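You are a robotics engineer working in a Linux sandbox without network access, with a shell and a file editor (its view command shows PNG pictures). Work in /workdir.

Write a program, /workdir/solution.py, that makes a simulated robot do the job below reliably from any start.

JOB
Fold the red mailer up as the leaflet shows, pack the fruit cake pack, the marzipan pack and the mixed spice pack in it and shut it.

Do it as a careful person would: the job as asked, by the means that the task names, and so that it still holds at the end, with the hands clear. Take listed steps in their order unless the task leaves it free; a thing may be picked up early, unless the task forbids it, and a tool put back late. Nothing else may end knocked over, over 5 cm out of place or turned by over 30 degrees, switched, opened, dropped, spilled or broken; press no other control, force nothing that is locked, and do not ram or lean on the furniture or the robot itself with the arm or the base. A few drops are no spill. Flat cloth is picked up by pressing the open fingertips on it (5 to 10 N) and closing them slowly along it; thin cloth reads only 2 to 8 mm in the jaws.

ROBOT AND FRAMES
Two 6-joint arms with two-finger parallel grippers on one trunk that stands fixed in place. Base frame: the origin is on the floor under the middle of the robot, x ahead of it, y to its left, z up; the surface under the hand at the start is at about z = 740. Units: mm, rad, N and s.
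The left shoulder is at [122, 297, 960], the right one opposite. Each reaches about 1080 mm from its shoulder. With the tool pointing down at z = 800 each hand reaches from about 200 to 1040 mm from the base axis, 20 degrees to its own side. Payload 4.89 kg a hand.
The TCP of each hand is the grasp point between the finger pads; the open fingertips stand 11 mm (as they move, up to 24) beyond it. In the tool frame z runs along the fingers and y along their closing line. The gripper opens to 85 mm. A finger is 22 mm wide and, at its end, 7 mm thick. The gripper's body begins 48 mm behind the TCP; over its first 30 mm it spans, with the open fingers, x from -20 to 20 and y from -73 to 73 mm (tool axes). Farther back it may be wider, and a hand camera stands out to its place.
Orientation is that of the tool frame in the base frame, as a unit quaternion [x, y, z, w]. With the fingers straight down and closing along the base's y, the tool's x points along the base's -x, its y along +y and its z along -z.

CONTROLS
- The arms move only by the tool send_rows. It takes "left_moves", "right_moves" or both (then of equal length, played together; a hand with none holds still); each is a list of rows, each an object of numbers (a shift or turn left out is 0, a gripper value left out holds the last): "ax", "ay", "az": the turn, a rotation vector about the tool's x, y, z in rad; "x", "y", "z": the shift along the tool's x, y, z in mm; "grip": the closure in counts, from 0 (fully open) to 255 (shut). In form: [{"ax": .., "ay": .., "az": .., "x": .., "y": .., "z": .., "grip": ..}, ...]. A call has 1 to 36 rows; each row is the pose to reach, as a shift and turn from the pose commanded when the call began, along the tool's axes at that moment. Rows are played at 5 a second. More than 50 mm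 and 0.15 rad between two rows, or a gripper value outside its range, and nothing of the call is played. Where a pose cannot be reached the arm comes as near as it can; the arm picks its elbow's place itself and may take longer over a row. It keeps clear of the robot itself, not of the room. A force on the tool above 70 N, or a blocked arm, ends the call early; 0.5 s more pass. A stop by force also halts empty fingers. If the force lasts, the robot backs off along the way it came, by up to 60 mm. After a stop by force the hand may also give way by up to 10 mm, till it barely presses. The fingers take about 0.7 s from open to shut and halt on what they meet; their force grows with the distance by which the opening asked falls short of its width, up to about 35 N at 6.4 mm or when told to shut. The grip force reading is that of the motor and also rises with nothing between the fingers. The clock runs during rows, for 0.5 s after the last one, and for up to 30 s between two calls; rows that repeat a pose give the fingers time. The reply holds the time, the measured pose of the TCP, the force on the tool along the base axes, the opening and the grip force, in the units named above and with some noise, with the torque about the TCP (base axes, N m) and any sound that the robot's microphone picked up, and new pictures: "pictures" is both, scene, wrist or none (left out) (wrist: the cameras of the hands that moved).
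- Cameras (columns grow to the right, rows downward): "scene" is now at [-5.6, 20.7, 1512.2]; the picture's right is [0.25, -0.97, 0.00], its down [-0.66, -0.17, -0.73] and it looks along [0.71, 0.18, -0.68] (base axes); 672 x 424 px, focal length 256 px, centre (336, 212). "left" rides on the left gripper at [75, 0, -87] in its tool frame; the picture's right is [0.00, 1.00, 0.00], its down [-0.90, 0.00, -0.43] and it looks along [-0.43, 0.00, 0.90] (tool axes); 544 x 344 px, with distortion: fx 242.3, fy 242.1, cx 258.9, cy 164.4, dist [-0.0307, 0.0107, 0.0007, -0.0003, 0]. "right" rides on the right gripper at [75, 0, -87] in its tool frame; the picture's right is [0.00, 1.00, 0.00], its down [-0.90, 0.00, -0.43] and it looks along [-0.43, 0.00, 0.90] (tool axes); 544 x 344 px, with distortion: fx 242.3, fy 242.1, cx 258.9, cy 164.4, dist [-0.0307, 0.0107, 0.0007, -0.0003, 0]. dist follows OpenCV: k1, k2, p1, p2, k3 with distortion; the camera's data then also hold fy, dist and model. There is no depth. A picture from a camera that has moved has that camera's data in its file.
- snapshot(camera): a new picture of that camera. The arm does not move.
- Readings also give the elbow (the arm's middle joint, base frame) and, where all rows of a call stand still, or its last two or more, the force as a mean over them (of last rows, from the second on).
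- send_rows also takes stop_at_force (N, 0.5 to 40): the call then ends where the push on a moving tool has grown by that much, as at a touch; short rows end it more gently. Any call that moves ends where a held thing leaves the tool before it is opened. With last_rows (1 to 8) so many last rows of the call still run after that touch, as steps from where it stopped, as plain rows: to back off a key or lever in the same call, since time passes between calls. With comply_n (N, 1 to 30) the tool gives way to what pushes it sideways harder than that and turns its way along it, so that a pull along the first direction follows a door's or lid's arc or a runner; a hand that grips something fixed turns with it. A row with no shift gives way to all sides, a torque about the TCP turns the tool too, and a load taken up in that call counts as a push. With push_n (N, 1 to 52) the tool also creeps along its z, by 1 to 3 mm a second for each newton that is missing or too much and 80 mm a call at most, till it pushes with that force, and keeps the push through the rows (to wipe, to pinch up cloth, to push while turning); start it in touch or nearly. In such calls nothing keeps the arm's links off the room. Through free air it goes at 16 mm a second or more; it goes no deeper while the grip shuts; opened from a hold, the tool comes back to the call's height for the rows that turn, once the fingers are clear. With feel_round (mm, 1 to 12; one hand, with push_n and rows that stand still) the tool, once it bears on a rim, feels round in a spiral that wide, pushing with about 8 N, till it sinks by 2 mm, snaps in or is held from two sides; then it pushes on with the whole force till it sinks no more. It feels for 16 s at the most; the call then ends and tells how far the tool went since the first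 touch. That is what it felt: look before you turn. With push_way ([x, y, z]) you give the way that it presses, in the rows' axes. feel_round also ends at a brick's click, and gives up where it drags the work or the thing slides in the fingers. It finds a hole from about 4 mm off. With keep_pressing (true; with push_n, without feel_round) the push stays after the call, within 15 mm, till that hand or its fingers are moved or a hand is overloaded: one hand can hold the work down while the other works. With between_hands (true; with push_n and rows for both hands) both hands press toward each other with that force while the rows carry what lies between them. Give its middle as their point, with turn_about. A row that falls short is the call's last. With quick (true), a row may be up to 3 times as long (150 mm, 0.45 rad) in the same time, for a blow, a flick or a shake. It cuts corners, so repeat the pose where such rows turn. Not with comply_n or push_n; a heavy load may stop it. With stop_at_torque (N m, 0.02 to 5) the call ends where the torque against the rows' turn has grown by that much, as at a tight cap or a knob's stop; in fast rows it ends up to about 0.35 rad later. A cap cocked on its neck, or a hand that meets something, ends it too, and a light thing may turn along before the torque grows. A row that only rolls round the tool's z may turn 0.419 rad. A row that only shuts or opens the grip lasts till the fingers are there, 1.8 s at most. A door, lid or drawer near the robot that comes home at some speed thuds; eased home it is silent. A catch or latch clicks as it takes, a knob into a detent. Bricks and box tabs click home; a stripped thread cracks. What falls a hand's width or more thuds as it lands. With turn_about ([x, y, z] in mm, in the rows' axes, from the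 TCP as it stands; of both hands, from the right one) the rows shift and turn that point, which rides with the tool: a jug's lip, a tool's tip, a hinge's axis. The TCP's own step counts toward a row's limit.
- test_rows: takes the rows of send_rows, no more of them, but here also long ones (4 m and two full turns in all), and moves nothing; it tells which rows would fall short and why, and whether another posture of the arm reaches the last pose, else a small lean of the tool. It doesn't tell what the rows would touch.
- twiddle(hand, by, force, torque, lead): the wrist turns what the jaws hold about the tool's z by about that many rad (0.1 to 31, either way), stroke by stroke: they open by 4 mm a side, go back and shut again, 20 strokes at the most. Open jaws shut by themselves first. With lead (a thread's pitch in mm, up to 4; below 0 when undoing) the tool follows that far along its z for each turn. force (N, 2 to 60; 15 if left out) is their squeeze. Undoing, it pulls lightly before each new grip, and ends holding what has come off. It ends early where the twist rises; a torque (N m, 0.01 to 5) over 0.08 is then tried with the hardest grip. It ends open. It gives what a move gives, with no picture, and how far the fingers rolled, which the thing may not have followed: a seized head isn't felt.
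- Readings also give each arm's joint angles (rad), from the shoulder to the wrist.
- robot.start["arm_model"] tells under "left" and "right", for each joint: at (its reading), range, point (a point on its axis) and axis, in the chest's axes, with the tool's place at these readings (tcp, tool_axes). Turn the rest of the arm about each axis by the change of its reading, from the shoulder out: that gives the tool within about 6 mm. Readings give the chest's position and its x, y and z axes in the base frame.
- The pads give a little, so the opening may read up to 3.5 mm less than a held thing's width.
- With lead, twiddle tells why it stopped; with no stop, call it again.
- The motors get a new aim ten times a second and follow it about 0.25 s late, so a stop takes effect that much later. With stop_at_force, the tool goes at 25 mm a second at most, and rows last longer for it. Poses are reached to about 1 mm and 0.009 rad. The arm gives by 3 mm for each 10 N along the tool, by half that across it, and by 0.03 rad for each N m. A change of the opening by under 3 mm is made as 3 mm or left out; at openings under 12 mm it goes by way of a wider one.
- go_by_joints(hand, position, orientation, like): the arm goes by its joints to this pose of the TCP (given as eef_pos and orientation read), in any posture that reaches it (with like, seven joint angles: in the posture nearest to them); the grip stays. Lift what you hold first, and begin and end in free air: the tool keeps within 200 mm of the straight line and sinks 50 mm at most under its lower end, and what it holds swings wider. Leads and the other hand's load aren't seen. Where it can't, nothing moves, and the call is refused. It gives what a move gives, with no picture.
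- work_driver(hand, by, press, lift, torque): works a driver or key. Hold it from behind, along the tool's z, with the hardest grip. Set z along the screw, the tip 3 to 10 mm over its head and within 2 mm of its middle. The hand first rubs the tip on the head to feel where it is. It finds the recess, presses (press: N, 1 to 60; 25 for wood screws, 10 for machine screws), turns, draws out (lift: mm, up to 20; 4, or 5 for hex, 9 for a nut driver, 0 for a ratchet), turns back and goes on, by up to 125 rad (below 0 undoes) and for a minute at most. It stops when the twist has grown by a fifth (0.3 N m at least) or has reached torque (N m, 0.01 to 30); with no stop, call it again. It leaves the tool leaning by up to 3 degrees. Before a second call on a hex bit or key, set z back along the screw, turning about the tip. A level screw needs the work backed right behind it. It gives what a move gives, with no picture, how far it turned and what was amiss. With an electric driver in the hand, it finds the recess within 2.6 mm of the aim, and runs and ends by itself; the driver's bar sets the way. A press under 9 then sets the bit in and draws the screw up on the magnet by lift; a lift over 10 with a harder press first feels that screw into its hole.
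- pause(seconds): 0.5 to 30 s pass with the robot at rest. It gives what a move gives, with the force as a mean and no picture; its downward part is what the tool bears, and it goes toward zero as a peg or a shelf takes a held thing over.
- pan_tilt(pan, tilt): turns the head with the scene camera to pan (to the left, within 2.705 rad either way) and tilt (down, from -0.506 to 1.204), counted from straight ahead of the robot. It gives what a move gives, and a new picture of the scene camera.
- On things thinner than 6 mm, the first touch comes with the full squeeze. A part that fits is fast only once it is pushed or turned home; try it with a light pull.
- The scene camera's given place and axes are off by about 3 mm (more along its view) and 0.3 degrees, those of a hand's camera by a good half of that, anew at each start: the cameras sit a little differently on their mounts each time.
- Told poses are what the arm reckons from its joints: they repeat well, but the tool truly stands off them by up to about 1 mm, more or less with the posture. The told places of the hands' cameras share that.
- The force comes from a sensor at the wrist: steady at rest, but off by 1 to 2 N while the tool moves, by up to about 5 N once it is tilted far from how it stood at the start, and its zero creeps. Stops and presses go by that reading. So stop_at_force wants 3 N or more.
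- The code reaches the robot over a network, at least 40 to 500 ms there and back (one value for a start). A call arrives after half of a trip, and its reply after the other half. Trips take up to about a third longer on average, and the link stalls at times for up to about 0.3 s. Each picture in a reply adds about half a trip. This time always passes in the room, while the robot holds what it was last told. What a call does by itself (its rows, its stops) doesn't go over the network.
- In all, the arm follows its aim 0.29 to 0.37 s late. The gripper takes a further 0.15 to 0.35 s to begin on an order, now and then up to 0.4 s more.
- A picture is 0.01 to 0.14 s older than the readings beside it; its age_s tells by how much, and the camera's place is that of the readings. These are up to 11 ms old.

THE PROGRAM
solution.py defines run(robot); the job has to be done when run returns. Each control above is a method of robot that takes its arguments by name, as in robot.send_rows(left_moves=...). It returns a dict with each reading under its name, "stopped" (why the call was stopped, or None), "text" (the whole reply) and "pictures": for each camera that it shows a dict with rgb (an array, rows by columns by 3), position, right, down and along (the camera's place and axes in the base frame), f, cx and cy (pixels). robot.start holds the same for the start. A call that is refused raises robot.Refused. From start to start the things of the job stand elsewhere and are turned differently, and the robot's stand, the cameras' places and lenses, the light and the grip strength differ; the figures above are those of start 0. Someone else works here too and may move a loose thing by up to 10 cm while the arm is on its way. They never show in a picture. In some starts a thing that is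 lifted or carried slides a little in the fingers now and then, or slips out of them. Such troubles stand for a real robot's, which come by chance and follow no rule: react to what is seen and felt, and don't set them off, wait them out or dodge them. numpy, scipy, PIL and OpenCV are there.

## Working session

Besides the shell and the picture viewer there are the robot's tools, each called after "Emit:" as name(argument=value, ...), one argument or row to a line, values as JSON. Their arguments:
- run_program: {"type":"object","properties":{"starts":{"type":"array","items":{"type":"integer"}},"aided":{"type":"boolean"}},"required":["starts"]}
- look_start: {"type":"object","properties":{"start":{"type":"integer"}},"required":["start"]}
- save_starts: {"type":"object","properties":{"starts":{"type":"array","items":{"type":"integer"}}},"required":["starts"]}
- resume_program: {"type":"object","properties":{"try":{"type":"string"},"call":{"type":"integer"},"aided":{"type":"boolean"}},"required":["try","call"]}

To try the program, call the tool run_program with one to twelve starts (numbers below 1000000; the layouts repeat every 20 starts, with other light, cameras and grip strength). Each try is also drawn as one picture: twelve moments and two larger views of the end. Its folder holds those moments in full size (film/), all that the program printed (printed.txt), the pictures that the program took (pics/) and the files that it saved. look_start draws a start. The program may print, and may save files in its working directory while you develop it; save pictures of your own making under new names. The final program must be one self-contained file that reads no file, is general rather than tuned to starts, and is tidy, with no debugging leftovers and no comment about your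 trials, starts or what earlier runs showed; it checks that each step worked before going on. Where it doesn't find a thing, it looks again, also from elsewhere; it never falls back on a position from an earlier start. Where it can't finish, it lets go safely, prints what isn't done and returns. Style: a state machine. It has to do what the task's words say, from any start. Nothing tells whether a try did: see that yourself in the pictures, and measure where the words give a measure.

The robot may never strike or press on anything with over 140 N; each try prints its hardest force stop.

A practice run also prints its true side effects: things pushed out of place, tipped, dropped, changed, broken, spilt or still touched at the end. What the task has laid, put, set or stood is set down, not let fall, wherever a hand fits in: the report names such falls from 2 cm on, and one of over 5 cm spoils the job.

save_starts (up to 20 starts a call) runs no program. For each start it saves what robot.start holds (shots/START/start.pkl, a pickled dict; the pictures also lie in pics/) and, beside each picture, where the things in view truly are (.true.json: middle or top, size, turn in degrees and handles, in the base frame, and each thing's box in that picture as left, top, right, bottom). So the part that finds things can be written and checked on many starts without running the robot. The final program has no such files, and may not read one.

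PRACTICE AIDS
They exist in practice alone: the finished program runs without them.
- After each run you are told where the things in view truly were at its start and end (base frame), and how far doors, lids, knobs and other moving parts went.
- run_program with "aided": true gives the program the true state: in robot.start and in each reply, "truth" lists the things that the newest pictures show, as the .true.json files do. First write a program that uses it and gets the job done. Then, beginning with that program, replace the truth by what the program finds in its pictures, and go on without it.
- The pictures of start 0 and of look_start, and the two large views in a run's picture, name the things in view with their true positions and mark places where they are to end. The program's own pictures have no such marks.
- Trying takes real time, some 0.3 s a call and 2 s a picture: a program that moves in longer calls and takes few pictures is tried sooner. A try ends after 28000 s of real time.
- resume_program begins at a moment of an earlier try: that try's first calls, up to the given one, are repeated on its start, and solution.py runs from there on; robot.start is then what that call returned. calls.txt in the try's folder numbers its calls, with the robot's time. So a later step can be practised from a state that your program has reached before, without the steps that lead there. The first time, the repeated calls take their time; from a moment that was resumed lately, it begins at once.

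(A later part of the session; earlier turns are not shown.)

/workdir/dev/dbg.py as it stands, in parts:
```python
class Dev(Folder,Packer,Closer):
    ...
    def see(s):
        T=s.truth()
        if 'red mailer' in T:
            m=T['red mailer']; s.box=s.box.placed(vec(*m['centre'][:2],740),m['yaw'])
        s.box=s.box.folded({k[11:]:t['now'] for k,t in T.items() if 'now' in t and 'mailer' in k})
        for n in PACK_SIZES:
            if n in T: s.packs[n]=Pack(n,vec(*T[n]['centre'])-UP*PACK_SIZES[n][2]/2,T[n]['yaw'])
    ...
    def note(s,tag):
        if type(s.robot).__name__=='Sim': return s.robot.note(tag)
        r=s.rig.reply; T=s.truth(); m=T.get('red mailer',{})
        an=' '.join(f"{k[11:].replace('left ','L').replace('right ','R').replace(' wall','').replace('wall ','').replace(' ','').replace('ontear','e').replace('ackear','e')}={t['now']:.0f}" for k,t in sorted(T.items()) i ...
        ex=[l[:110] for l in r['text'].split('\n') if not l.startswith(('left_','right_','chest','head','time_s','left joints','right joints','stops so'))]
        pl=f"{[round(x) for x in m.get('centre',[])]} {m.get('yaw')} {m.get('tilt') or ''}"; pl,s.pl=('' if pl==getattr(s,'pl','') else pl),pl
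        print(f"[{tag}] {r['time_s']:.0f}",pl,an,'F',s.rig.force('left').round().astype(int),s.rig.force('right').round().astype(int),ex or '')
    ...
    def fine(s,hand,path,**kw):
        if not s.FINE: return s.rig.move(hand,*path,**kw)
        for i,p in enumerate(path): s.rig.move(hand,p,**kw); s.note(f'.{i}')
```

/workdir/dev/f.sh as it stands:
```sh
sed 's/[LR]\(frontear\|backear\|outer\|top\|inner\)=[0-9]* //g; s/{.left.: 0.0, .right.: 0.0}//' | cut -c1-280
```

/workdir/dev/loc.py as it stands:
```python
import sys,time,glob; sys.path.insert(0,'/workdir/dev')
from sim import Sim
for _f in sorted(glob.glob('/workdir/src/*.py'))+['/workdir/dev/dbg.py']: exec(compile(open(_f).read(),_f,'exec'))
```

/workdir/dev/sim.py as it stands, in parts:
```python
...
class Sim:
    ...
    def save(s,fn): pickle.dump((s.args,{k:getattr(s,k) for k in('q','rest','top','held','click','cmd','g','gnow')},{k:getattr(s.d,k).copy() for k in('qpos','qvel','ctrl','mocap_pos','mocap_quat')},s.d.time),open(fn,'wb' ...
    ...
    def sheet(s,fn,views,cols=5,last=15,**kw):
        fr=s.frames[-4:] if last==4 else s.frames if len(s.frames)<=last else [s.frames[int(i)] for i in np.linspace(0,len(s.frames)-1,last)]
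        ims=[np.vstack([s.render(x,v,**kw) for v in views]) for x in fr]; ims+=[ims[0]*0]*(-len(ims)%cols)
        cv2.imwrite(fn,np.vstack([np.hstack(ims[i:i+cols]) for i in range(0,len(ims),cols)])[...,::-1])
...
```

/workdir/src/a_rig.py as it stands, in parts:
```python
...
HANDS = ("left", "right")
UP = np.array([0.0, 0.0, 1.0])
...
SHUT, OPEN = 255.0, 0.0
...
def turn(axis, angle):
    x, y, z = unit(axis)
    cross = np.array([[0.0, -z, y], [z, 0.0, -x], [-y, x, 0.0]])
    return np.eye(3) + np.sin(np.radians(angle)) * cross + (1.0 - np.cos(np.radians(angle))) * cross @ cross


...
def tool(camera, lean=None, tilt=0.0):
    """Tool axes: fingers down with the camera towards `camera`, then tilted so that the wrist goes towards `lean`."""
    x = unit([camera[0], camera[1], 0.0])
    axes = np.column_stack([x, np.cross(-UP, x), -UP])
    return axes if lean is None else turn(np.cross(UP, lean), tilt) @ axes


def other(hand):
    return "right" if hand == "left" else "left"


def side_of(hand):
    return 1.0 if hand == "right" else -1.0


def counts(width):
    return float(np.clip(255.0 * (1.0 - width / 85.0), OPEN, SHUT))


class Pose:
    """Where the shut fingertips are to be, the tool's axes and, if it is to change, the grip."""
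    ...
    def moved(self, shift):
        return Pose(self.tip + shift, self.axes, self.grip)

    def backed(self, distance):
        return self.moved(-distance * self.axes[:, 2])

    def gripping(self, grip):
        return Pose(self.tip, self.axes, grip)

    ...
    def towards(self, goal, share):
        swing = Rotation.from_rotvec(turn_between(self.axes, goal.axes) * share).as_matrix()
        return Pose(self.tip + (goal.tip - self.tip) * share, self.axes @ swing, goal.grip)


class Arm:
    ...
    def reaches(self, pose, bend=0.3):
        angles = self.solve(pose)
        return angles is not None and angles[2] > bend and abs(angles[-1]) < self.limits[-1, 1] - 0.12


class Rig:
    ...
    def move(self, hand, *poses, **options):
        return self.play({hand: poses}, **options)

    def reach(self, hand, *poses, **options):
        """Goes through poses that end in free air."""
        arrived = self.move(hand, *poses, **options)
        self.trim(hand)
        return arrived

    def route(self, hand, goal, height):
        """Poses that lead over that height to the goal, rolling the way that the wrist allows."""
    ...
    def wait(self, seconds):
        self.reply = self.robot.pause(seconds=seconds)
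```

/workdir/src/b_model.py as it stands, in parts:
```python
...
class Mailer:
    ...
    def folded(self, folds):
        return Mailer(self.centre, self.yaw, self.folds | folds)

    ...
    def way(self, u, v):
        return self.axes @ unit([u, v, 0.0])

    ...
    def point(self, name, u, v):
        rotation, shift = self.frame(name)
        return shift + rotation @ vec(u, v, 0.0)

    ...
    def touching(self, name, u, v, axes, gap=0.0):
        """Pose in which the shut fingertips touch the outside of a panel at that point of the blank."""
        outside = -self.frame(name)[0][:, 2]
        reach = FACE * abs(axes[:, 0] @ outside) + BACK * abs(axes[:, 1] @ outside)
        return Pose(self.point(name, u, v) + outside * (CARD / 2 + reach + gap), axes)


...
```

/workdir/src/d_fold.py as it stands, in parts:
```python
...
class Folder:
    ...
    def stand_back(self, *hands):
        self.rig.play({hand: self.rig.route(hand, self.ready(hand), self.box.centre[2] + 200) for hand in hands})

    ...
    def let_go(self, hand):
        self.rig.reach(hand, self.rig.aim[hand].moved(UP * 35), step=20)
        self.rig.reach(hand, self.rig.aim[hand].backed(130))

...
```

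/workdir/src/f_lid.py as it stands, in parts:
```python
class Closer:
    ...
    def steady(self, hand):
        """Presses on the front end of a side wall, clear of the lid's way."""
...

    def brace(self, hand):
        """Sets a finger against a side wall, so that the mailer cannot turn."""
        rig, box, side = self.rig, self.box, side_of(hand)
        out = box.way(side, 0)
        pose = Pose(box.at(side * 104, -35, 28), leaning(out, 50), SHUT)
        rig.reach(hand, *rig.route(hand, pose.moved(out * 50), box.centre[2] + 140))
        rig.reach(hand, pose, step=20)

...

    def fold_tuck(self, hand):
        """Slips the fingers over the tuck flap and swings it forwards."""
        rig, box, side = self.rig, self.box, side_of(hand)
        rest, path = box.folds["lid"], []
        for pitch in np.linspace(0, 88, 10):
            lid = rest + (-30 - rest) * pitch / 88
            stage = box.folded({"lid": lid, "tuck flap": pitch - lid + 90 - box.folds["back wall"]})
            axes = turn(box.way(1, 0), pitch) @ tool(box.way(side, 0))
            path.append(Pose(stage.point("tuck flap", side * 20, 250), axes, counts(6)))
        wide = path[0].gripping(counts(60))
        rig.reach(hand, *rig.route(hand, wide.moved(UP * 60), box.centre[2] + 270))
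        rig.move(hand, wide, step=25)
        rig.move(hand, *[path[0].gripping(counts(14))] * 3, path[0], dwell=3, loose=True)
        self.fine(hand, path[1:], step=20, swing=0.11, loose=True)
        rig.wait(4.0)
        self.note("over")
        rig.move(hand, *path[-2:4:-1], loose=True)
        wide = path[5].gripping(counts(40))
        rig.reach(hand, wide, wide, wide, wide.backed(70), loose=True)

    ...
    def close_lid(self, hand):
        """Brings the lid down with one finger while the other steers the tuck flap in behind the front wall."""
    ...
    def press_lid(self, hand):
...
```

```bash
cd /workdir
python - <<'E'
s=open('src/f_lid.py').read()
a=s.index('    def brace'); b=s.index('    def fold_tuck')
s=s[:a]+'''    def hold_lid(self, hand):
        """Pinches the lid and the tuck flap together from above, and leans them a little forwards."""
        rig, box, side = self.rig, self.box, side_of(hand)
        upright = 90 - box.folds["back wall"]

        def pinch(lid):
            axes = turn(box.way(1, 0), lid - upright) @ tool(box.way(side, 0))
            return Pose(box.folded({"lid": lid}).point("lid", -side * 35, 219), axes, SHUT)

        rest = box.folds["lid"]
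        first = next(lid for lid in np.arange(rest, 40, 2.0) if rig.arm[hand].reaches(pinch(lid).backed(85), 0.45))
        wide = Pose(box.point("lid", -side * 35, 219), pinch(first).axes, counts(60))
        wide = wide.moved(box.way(0, 1) * (first - rest) * 0.7)
        rig.reach(hand, *rig.route(hand, wide.backed(85), box.centre[2] + 250))
        rig.move(hand, wide, step=20)
        rig.move(hand, wide.towards(pinch(first), 0.5).gripping(counts(24)), pinch(first).gripping(counts(14)),
                 pinch(first), dwell=4, loose=True)
        self.note(f"pinched {first - rest}")
        if rest < -5:
            rig.move(hand, *[pinch(lid) for lid in np.linspace(first, 46, 8)[1:]], dwell=10, swing=0.09, loose=True)
            self.note("forward")
            rig.move(hand, pinch(34), pinch(22), swing=0.09, loose=True)
        rig.move(hand, pinch(upright + 10), swing=0.09, loose=True)
        self.box = box.folded({"lid": upright + 10})

    def leave_lid(self, hand):
        wide = self.rig.aim[hand].gripping(counts(50))
        self.rig.reach(hand, wide, wide, wide, wide.backed(90), step=25, loose=True)

    def fold_wing(self, hand):
        """Pushes a wing of the lid well past square, so that it springs back nearly to square."""
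        rig, box, side = self.rig, self.box, side_of(hand)
        wing, out, ahead = f"{hand} lid wing", box.way(side, 0), box.way(0, -1)
        path = []
        for angle in np.linspace(0, 154, 9):
            swing = turn(UP, -side * max(0.0, angle - 80) / 4)
            axes = swing @ tool(ahead, out, 55)
            path.append(box.folded({wing: angle}).touching(wing, side * 118, 180, axes))
        behind = path[0].moved(-ahead * 22)
        rig.reach(hand, *rig.route(hand, behind.backed(70), box.centre[2] + 180))
        rig.move(hand, behind, step=25)
        self.fine(hand, path, step=12)
        rig.wait(4.0)
        self.note("over")
        rig.reach(hand, *path[-2:2:-1], path[3].moved(out * 70 + UP * 20), step=25)

'''+s[b:]
open('src/f_lid.py','w').write(s)
E
cat > dev/t6.py <<'E'
exec(open('dev/loc.py').read())
rest={'front wall':90,'back wall':91,'lid':-26}
for h in HANDS: rest|={h+' front ear':90,h+' back ear':90,h+' outer wall':90,h+' inner wall':90,h+' wall top':90}
s=Sim(9,(690,160),-79,rest=rest); j=Dev(s); j.stand_back('left','right'); j.see(); j.note('a'); s.frames=[]
for h in HANDS:
    j.hold_lid(h); j.fold_wing(other(h)); j.note('x'); j.leave_lid(h); j.stand_back('left','right'); j.see(); j.note('free')
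j.steady('right'); j.see(); j.fold_tuck('left'); j.note('x'); j.see()
s.save('/tmp/lid.pkl')
j.close_lid('left'); j.note('x'); j.let_go('right'); j.press_lid('left'); j.note('end')
s.sheet('v1.png',[(0,1,-.3),(1,0,-.1)],cols=5,last=15,scale=.55,W=300,H=200,centre=(0,0,130))
E
python dev/t6.py 2>&1 | dev/f.sh
```

```text
[a] t=3.7 [690.0, 160.0, 741.6] -79.0 tilt0 front=90 back=89 lid=-27 |  | Fmax 0 elbow 1.27  
[pinched 14.0] t=12.9 [696.3, 159.9, 744.1] -79.1 tilt3 front=90 back=91 lid=-18 | l_link>tuckflap:0 l_pad>tuckflap:6 l_pad>lid:19 | Fmax 4 elbow 0.03 ['left UNREACHABLE q=[ 0.   1.4 -1. ]', 'left UNREACHABLE q=[ 0.   1.5 -1.1]', 'left UNREACHABLE q=[ 0.   1.5 -1.2]'] 
[forward] t=18.2 [691.2, 159.0, 743.7] -78.9 tilt2 front=90 back=92 lid=42 | l_pad>lid:11 l_pad>tuckflap:5 | Fmax 3 elbow 0.97  
[over] t=32.9 [682.6, 181.2, 754.1] -77.5 tilt8 front=90 back=87 lid=14 Rlidwing=133 | l_pad>lid:18 l_pad>tuckflap:9 r_pad>Rlidwing:5 l_palm>tuckflap:2 | Fmax 7 elbow 1.01  
[x] t=35.0 [682.3, 180.0, 753.7] -77.5 tilt8 front=90 back=87 lid=13 Rlidwing=77 | r_pad>Rlidwing:4 l_pad>lid:10 l_palm>tuckflap:2 l_pad>tuckflap:6 | Fmax 5 elbow 1.29  
[free] t=43.3 [684.0, 180.1, 741.6] -77.3 tilt0 front=90 back=91 lid=16 Rlidwing=77 | l_pad>lid:8 l_palm>tuckflap:2 l_pad>tuckflap:4 | Fmax 3 elbow 1.26  
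[pinched 0.0] t=52.9 [684.0, 180.1, 741.6] -77.3 tilt0 front=90 back=91 lid=16 Rlidwing=77 | r_pad>lid:6 r_pad>tuckflap:3 | Fmax 0 elbow 0.77  
[over] t=65.7 [681.3, 174.1, 743.4] -77.5 tilt1 front=90 back=86 lid=15 Rlidwing=77 Llidwing=141 | r_pad>lid:18 r_pad>tuckflap:8 l_pad>Llidwing:5 | Fmax 6 elbow 0.50  
[x] t=67.8 [679.0, 177.2, 741.8] -77.4 tilt0 front=90 back=86 lid=14 Rlidwing=77 Llidwing=81 | l_pad>Llidwing:4 r_pad>lid:14 r_pad>tuckflap:7 | Fmax 4 elbow 1.88  
[free] t=76.1 [679.1, 177.4, 741.6] -77.4 tilt0 front=90 back=91 lid=16 Rlidwing=77 Llidwing=81 | r_pad>lid:6 r_pad>tuckflap:3 | Fmax 1 elbow 0.34  
[over] t=102.5 [786.3, 214.9, 741.6] -76.6 tilt0 front=90 back=91 lid=31 tuckflap=49 Rlidwing=80 Llidwing=82 | r_pad>Rwalltop:20 l_pad>tuckflap:11 | Fmax 34 elbow 1.27 ['left link 3 low'] 
[x] t=106.1 [743.9, 204.7, 741.5] -76.5 tilt0 front=90 back=91 lid=17 tuckflap=27 Rlidwing=77 Llidwing=81 | l_pad>tuckflap:2 | Fmax 1 elbow 1.83  
[in] t=115.9 [781.3, 213.4, 743.2] -76.6 tilt2 front=90 back=92 lid=70 tuckflap=26 Rlidwing=87 Llidwing=88 | l_pad>lid:11 l_pad>tuckflap:18 | Fmax 12 elbow 0.57  
[deeper] t=118.0 [781.3, 213.5, 742.6] -76.6 tilt1 front=90 back=92 lid=76 tuckflap=26 Rlidwing=87 Llidwing=88 | l_pad>tuckflap:1 | Fmax 2 elbow 1.62  
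[x] t=118.9 [781.3, 213.5, 741.6] -76.6 tilt0 front=90 back=91 lid=54 tuckflap=26 Rlidwing=87 Llidwing=88 | l_pad>tuckflap:1 | Fmax 1 elbow 1.58  
[pressed] t=131.6 [874.3, 235.7, 800.2] -76.6 tilt86 front=89 back=91 lid=43 tuckflap=24 Rlidwing=87 Llidwing=87 | l_pad>tuckflap:2 l_back>tuckflap:1 l_pad>table:2 | Fmax 14 elbow 1.49  
[end] t=132.9 [874.3, 235.7, 800.2] -76.6 tilt86 front=89 back=91 lid=43 tuckflap=24 Rlidwing=87 Llidwing=87 | l_pad>table:2 | Fmax 14 elbow 1.48  
```

```bash
cd /workdir; ls; ls src dev runs | head -150; wc -l src/*.py dev/*.py
```

```text
MUJOCO_LOG.TXT
__pycache__
dev
m_scene.png
pics
runs
shots
solution.py
src
start0
v1.png
v2.png
dev:
aid.py
base.py
dbg.py
e1.py
e10.py
e11.py
e12.py
e13.py
e14.py
e15.py
e16.py
e17.py
e18.py
e19.py
e2.py
e20.py
e21.py
e22.py
e23.py
e24.py
e25.py
e26.py
e27.py
e28.py
e3.py
e4.py
e5.py
e6.py
e7.py
e8.py
e9.py
f.sh
kin.py
loc.py
mk.sh
mont.py
p.sh
plans.py
sim.py
t0.py
t1.py
t2.py
t3.py
t4.py
t5.py
t6.py
t7.py
t8.py
t9.py
vis.py
w1.py

runs:
002_start1
003_start3
004_start12
005_start12
006_start12
007_start12
008_start12
009_start12
010_start12
011_start12
012_start3
013_start9
014_start9
015_start9
016_start9
017_start9
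018_start9
019_start9
020_start9
021_start9
022_start9
023_start9
024_start9
025_start9
026_start9
027_start9
028_start9
029_start9
030_start9
031_start9
032_start9
033_start9
034_start9
035_start9
036_start9
037_start9
038_start9
039_start9
040_start9
041_start9
042_start9
043_start9
044_start9

src:
a_rig.py
b_model.py
d_fold.py
e_pack.py
f_lid.py
   245 src/a_rig.py
    97 src/b_model.py
   257 src/d_fold.py
    42 src/e_pack.py
   121 src/f_lid.py
    33 dev/aid.py
    82 dev/base.py
    30 dev/dbg.py
    16 dev/e1.py
    10 dev/e10.py
    10 dev/e11.py
     7 dev/e12.py
    15 dev/e13.py
    15 dev/e14.py
    15 dev/e15.py
     9 dev/e16.py
    12 dev/e17.py
    15 dev/e18.py
     8 dev/e19.py
    17 dev/e2.py
    15 dev/e20.py
    18 dev/e21.py
    19 dev/e22.py
    22 dev/e23.py
     9 dev/e24.py
    22 dev/e25.py
     8 dev/e26.py
    12 dev/e27.py
     7 dev/e28.py
    11 dev/e3.py
    18 dev/e4.py
    24 dev/e5.py
    23 dev/e6.py
    21 dev/e7.py
    23 dev/e8.py
    25 dev/e9.py
    25 dev/kin.py
     3 dev/loc.py
    11 dev/mont.py
    12 dev/plans.py
   219 dev/sim.py
    15 dev/t0.py
    11 dev/t1.py
    11 dev/t2.py
     9 dev/t3.py
     5 dev/t4.py
     7 dev/t5.py
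    10 dev/t6.py
    17 dev/t7.py
     6 dev/t8.py
    10 dev/t9.py
    24 dev/vis.py
    64 dev/w1.py
  1792 total
```

```bash
cd /workdir; cat src/a_rig.py
```

```text
import re

import cv2
import numpy as np
from scipy.spatial.transform import Rotation

HANDS = ("left", "right")
UP = np.array([0.0, 0.0, 1.0])
TIP = 23.5      # the shut fingertips stand this far beyond the TCP
FACE = 11.0     # half the width of a finger
BACK = 7.0      # thickness of a fingertip
SHUT, OPEN = 255.0, 0.0


class Trouble(Exception):
    """A step did not work and cannot be put right."""


def vec(*parts):
    return np.array(parts, float)


def unit(v):
    v = np.asarray(v, float)
    return v / np.linalg.norm(v)


def wrap(angle, period=360.0):
    return (angle + period / 2) % period - period / 2


def heading(angle):
    return vec(np.cos(np.radians(angle)), np.sin(np.radians(angle)), 0.0)


def bearing(v):
    return float(np.degrees(np.arctan2(v[1], v[0])))


def turn(axis, angle):
    x, y, z = unit(axis)
    cross = np.array([[0.0, -z, y], [z, 0.0, -x], [-y, x, 0.0]])
    return np.eye(3) + np.sin(np.radians(angle)) * cross + (1.0 - np.cos(np.radians(angle))) * cross @ cross


def turn_between(first, second):
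    return Rotation.from_matrix(first.T @ second).as_rotvec()


def tool(camera, lean=None, tilt=0.0):
    """Tool axes: fingers down with the camera towards `camera`, then tilted so that the wrist goes towards `lean`."""
    x = unit([camera[0], camera[1], 0.0])
    axes = np.column_stack([x, np.cross(-UP, x), -UP])
    return axes if lean is None else turn(np.cross(UP, lean), tilt) @ axes


def other(hand):
    return "right" if hand == "left" else "left"


def side_of(hand):
    return 1.0 if hand == "right" else -1.0


def counts(width):
    return float(np.clip(255.0 * (1.0 - width / 85.0), OPEN, SHUT))


class Pose:
    """Where the shut fingertips are to be, the tool's axes and, if it is to change, the grip."""

    def __init__(self, tip, axes, grip=None):
        self.tip, self.axes, self.grip = np.array(tip, float), axes, grip

    @property
    def tcp(self):
        return self.tip - TIP * self.axes[:, 2]

    def moved(self, shift):
        return Pose(self.tip + shift, self.axes, self.grip)

    def backed(self, distance):
        return self.moved(-distance * self.axes[:, 2])

    def gripping(self, grip):
        return Pose(self.tip, self.axes, grip)

    def turned(self, point, axis, angle):
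        rotation = turn(axis, angle)
        return Pose(point + rotation @ (self.tip - point), rotation @ self.axes, self.grip)

    def towards(self, goal, share):
        swing = Rotation.from_rotvec(turn_between(self.axes, goal.axes) * share).as_matrix()
        return Pose(self.tip + (goal.tip - self.tip) * share, self.axes @ swing, goal.grip)


class Arm:
    """Joint model of one arm, used to tell what it can reach."""

    def __init__(self, model, chest):
        joints = [i for i, (low, high) in enumerate(model["range"]) if high > low]
        self.joints = joints
        self.zero = np.array(model["at"])[joints]
        self.limits = np.array(model["range"])[joints]
        self.points = np.array(model["point"])[joints] + chest
        self.spins = np.array([unit(model["axis"][i]) for i in joints])
        self.tcp = np.array(model["tcp"]) + chest
        self.axes = Rotation.from_matrix(np.array(model["tool_axes"]).T).as_matrix()
        self.foot = self.points[0] * vec(1, 1, 0)

    def forward(self, angles):
        rotation, shift, points, spins = np.eye(3), np.zeros(3), [], []
        steps = Rotation.from_rotvec(self.spins * (angles - self.zero)[:, None]).as_matrix()
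        for point, spin, step in zip(self.points, self.spins, steps):
            points.append(rotation @ point + shift)
            spins.append(rotation @ spin)
            shift = shift + rotation @ (point - step @ point)
            rotation = rotation @ step
        return rotation @ self.tcp + shift, rotation @ self.axes, np.array(points), np.array(spins)

    def solve(self, pose):
        """Joint angles for a pose, or None if there are none."""
        angles = self.zero.copy()
        limits = self.limits.copy()
        limits[-1] = (-9.0, 9.0)
        for _ in range(40):
            tcp, axes, points, spins = self.forward(angles)
            error = np.r_[pose.tcp - tcp, 300 * Rotation.from_matrix(pose.axes @ axes.T).as_rotvec()]
            if np.linalg.norm(error) < 0.3:
                angles[-1] = wrap(angles[-1], 2 * np.pi)
                return angles
            jacobian = np.vstack([np.cross(spins, tcp - points).T, 300 * spins.T])
            step = jacobian.T @ np.linalg.solve(jacobian @ jacobian.T + 25 * np.eye(6), error)
            angles = np.clip(angles + step * min(1.0, 0.4 / np.abs(step).max()), *limits.T)
        return None

    def reaches(self, pose, bend=0.3):
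        angles = self.solve(pose)
        return angles is not None and angles[2] > bend and abs(angles[-1]) < self.limits[-1, 1] - 0.12


class Rig:
    """Moves the hands through poses given in the base frame."""

    def __init__(self, robot):
        self.robot = robot
        self.reply = robot.start
        chest = np.array(robot.start["chest position"], float)
        self.arm = {hand: Arm(robot.start["arm_model"][hand], chest) for hand in HANDS}
        self.aim = {hand: self.measured(hand) for hand in HANDS}
        self.clicks = 0

    def measured(self, hand):
        axes = Rotation.from_quat(self.reply[hand + "_orientation"]).as_matrix()
        return Pose(np.array(self.reply[hand + "_eef_pos"]) + TIP * axes[:, 2], axes)

    def force(self, hand):
        return np.array(self.reply[hand + "_ft_force"], float)

    def width(self, hand):
        return float(self.reply[hand + "_gripper_width"])

    def trim(self, hand):
        """Corrects the record of the commanded pose of a hand that is at rest in free air."""
        aim, now = self.aim[hand], self.measured(hand)
        self.aim[hand] = Pose(now.tip if np.linalg.norm(now.tip - aim.tip) > 1.5 else aim.tip,
                              now.axes if np.linalg.norm(turn_between(aim.axes, now.axes)) > 0.007 else aim.axes)

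    def _row(self, hand, pose):
        start = self.aim[hand]
        values = np.r_[start.axes.T @ (pose.tcp - start.tcp), turn_between(start.axes, pose.axes)]
        row = {name: float(value) for name, value in zip(("x", "y", "z", "ax", "ay", "az"), values)}
        if pose.grip is not None:
            row["grip"] = pose.grip
        return row

    def _rows(self, paths, step, swing):
        rows = []
        now = {hand: self.aim[hand] for hand in paths}
        for index in range(max(len(path) for path in paths.values())):
            goal = {hand: path[min(index, len(path) - 1)] for hand, path in paths.items()}
            count = max(max(np.linalg.norm(goal[hand].tip - now[hand].tip) / step,
                            np.linalg.norm(turn_between(now[hand].axes, goal[hand].axes)) / swing)
                        for hand in paths)
            count = max(1, int(np.ceil(count - 1e-6)))
            rows += [{hand: now[hand].towards(goal[hand], k / count) for hand in paths} for k in range(1, count + 1)]
            now = goal
        return rows

    def play(self, paths, step=45.0, swing=0.14, dwell=0, pictures=None, loose=False, **options):
        """Plays a list of poses for each hand. Tells whether the end was reached without a stop.

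        With `loose`, card is expected to come and go between the fingers, and the move goes on after that.
        """
        rows = self._rows(paths, step, swing)
        rows += rows[-1:] * dwell
        while rows:
            count = 0
            while count < min(36, len(rows)) and all(
                    np.linalg.norm(turn_between(self.aim[hand].axes, rows[count][hand].axes)) < 2.8 for hand in paths):
                count += 1
            part, rows = rows[:count], rows[count:]
            call = {hand + "_moves": [self._row(hand, row[hand]) for row in part] for hand in paths}
            if pictures and not rows:
                call["pictures"] = pictures
            self.reply = self.robot.send_rows(**call, **options)
            self.clicks += self.reply["text"].count("click")
            if self.reply["stopped"] or "out of reach" in self.reply["text"]:
                self.aim = {hand: self.measured(hand) for hand in HANDS}
                slip = re.search(r"stopped in row (\d+).*held thing left", self.reply["text"])
                if not (loose and slip):
                    return False
                rows = part[max(0, int(slip[1]) - 2):] + rows
                continue
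            for hand in paths:
                last = part[-1][hand]
                self.aim[hand] = Pose(self.measured(hand).tip if "push_n" in options else last.tip, last.axes)
        return True

    def push(self, hand, way, force, *poses, **options):
        """Goes through the poses, or stands still, while pushing that way with that force."""
        way = (self.aim[hand].axes.T @ way).tolist()
        return self.move(hand, *(poses or [self.aim[hand]]), push_n=force, push_way=way, **options)

    def move(self, hand, *poses, **options):
        return self.play({hand: poses}, **options)

    def reach(self, hand, *poses, **options):
        """Goes through poses that end in free air."""
        arrived = self.move(hand, *poses, **options)
        self.trim(hand)
        return arrived

    def route(self, hand, goal, height):
        """Poses that lead over that height to the goal, rolling the way that the wrist allows."""
        arm, now = self.arm[hand], self.aim[hand]
        first, last = (pose.moved(UP * max(0.0, height - pose.tip[2])) for pose in (now, goal))
        path = [first.gripping(goal.grip), last, goal]
        ends = [arm.solve(pose) for pose in (first, last)]
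        if all(angles is not None for angles in ends) and abs(ends[0][-1] - ends[1][-1]) > 2.0:
            path.insert(1, Pose((first.tip + last.tip) / 2, arm.forward(np.mean(ends, axis=0))[1]))
        return path

    def wait(self, seconds):
        self.reply = self.robot.pause(seconds=seconds)
```

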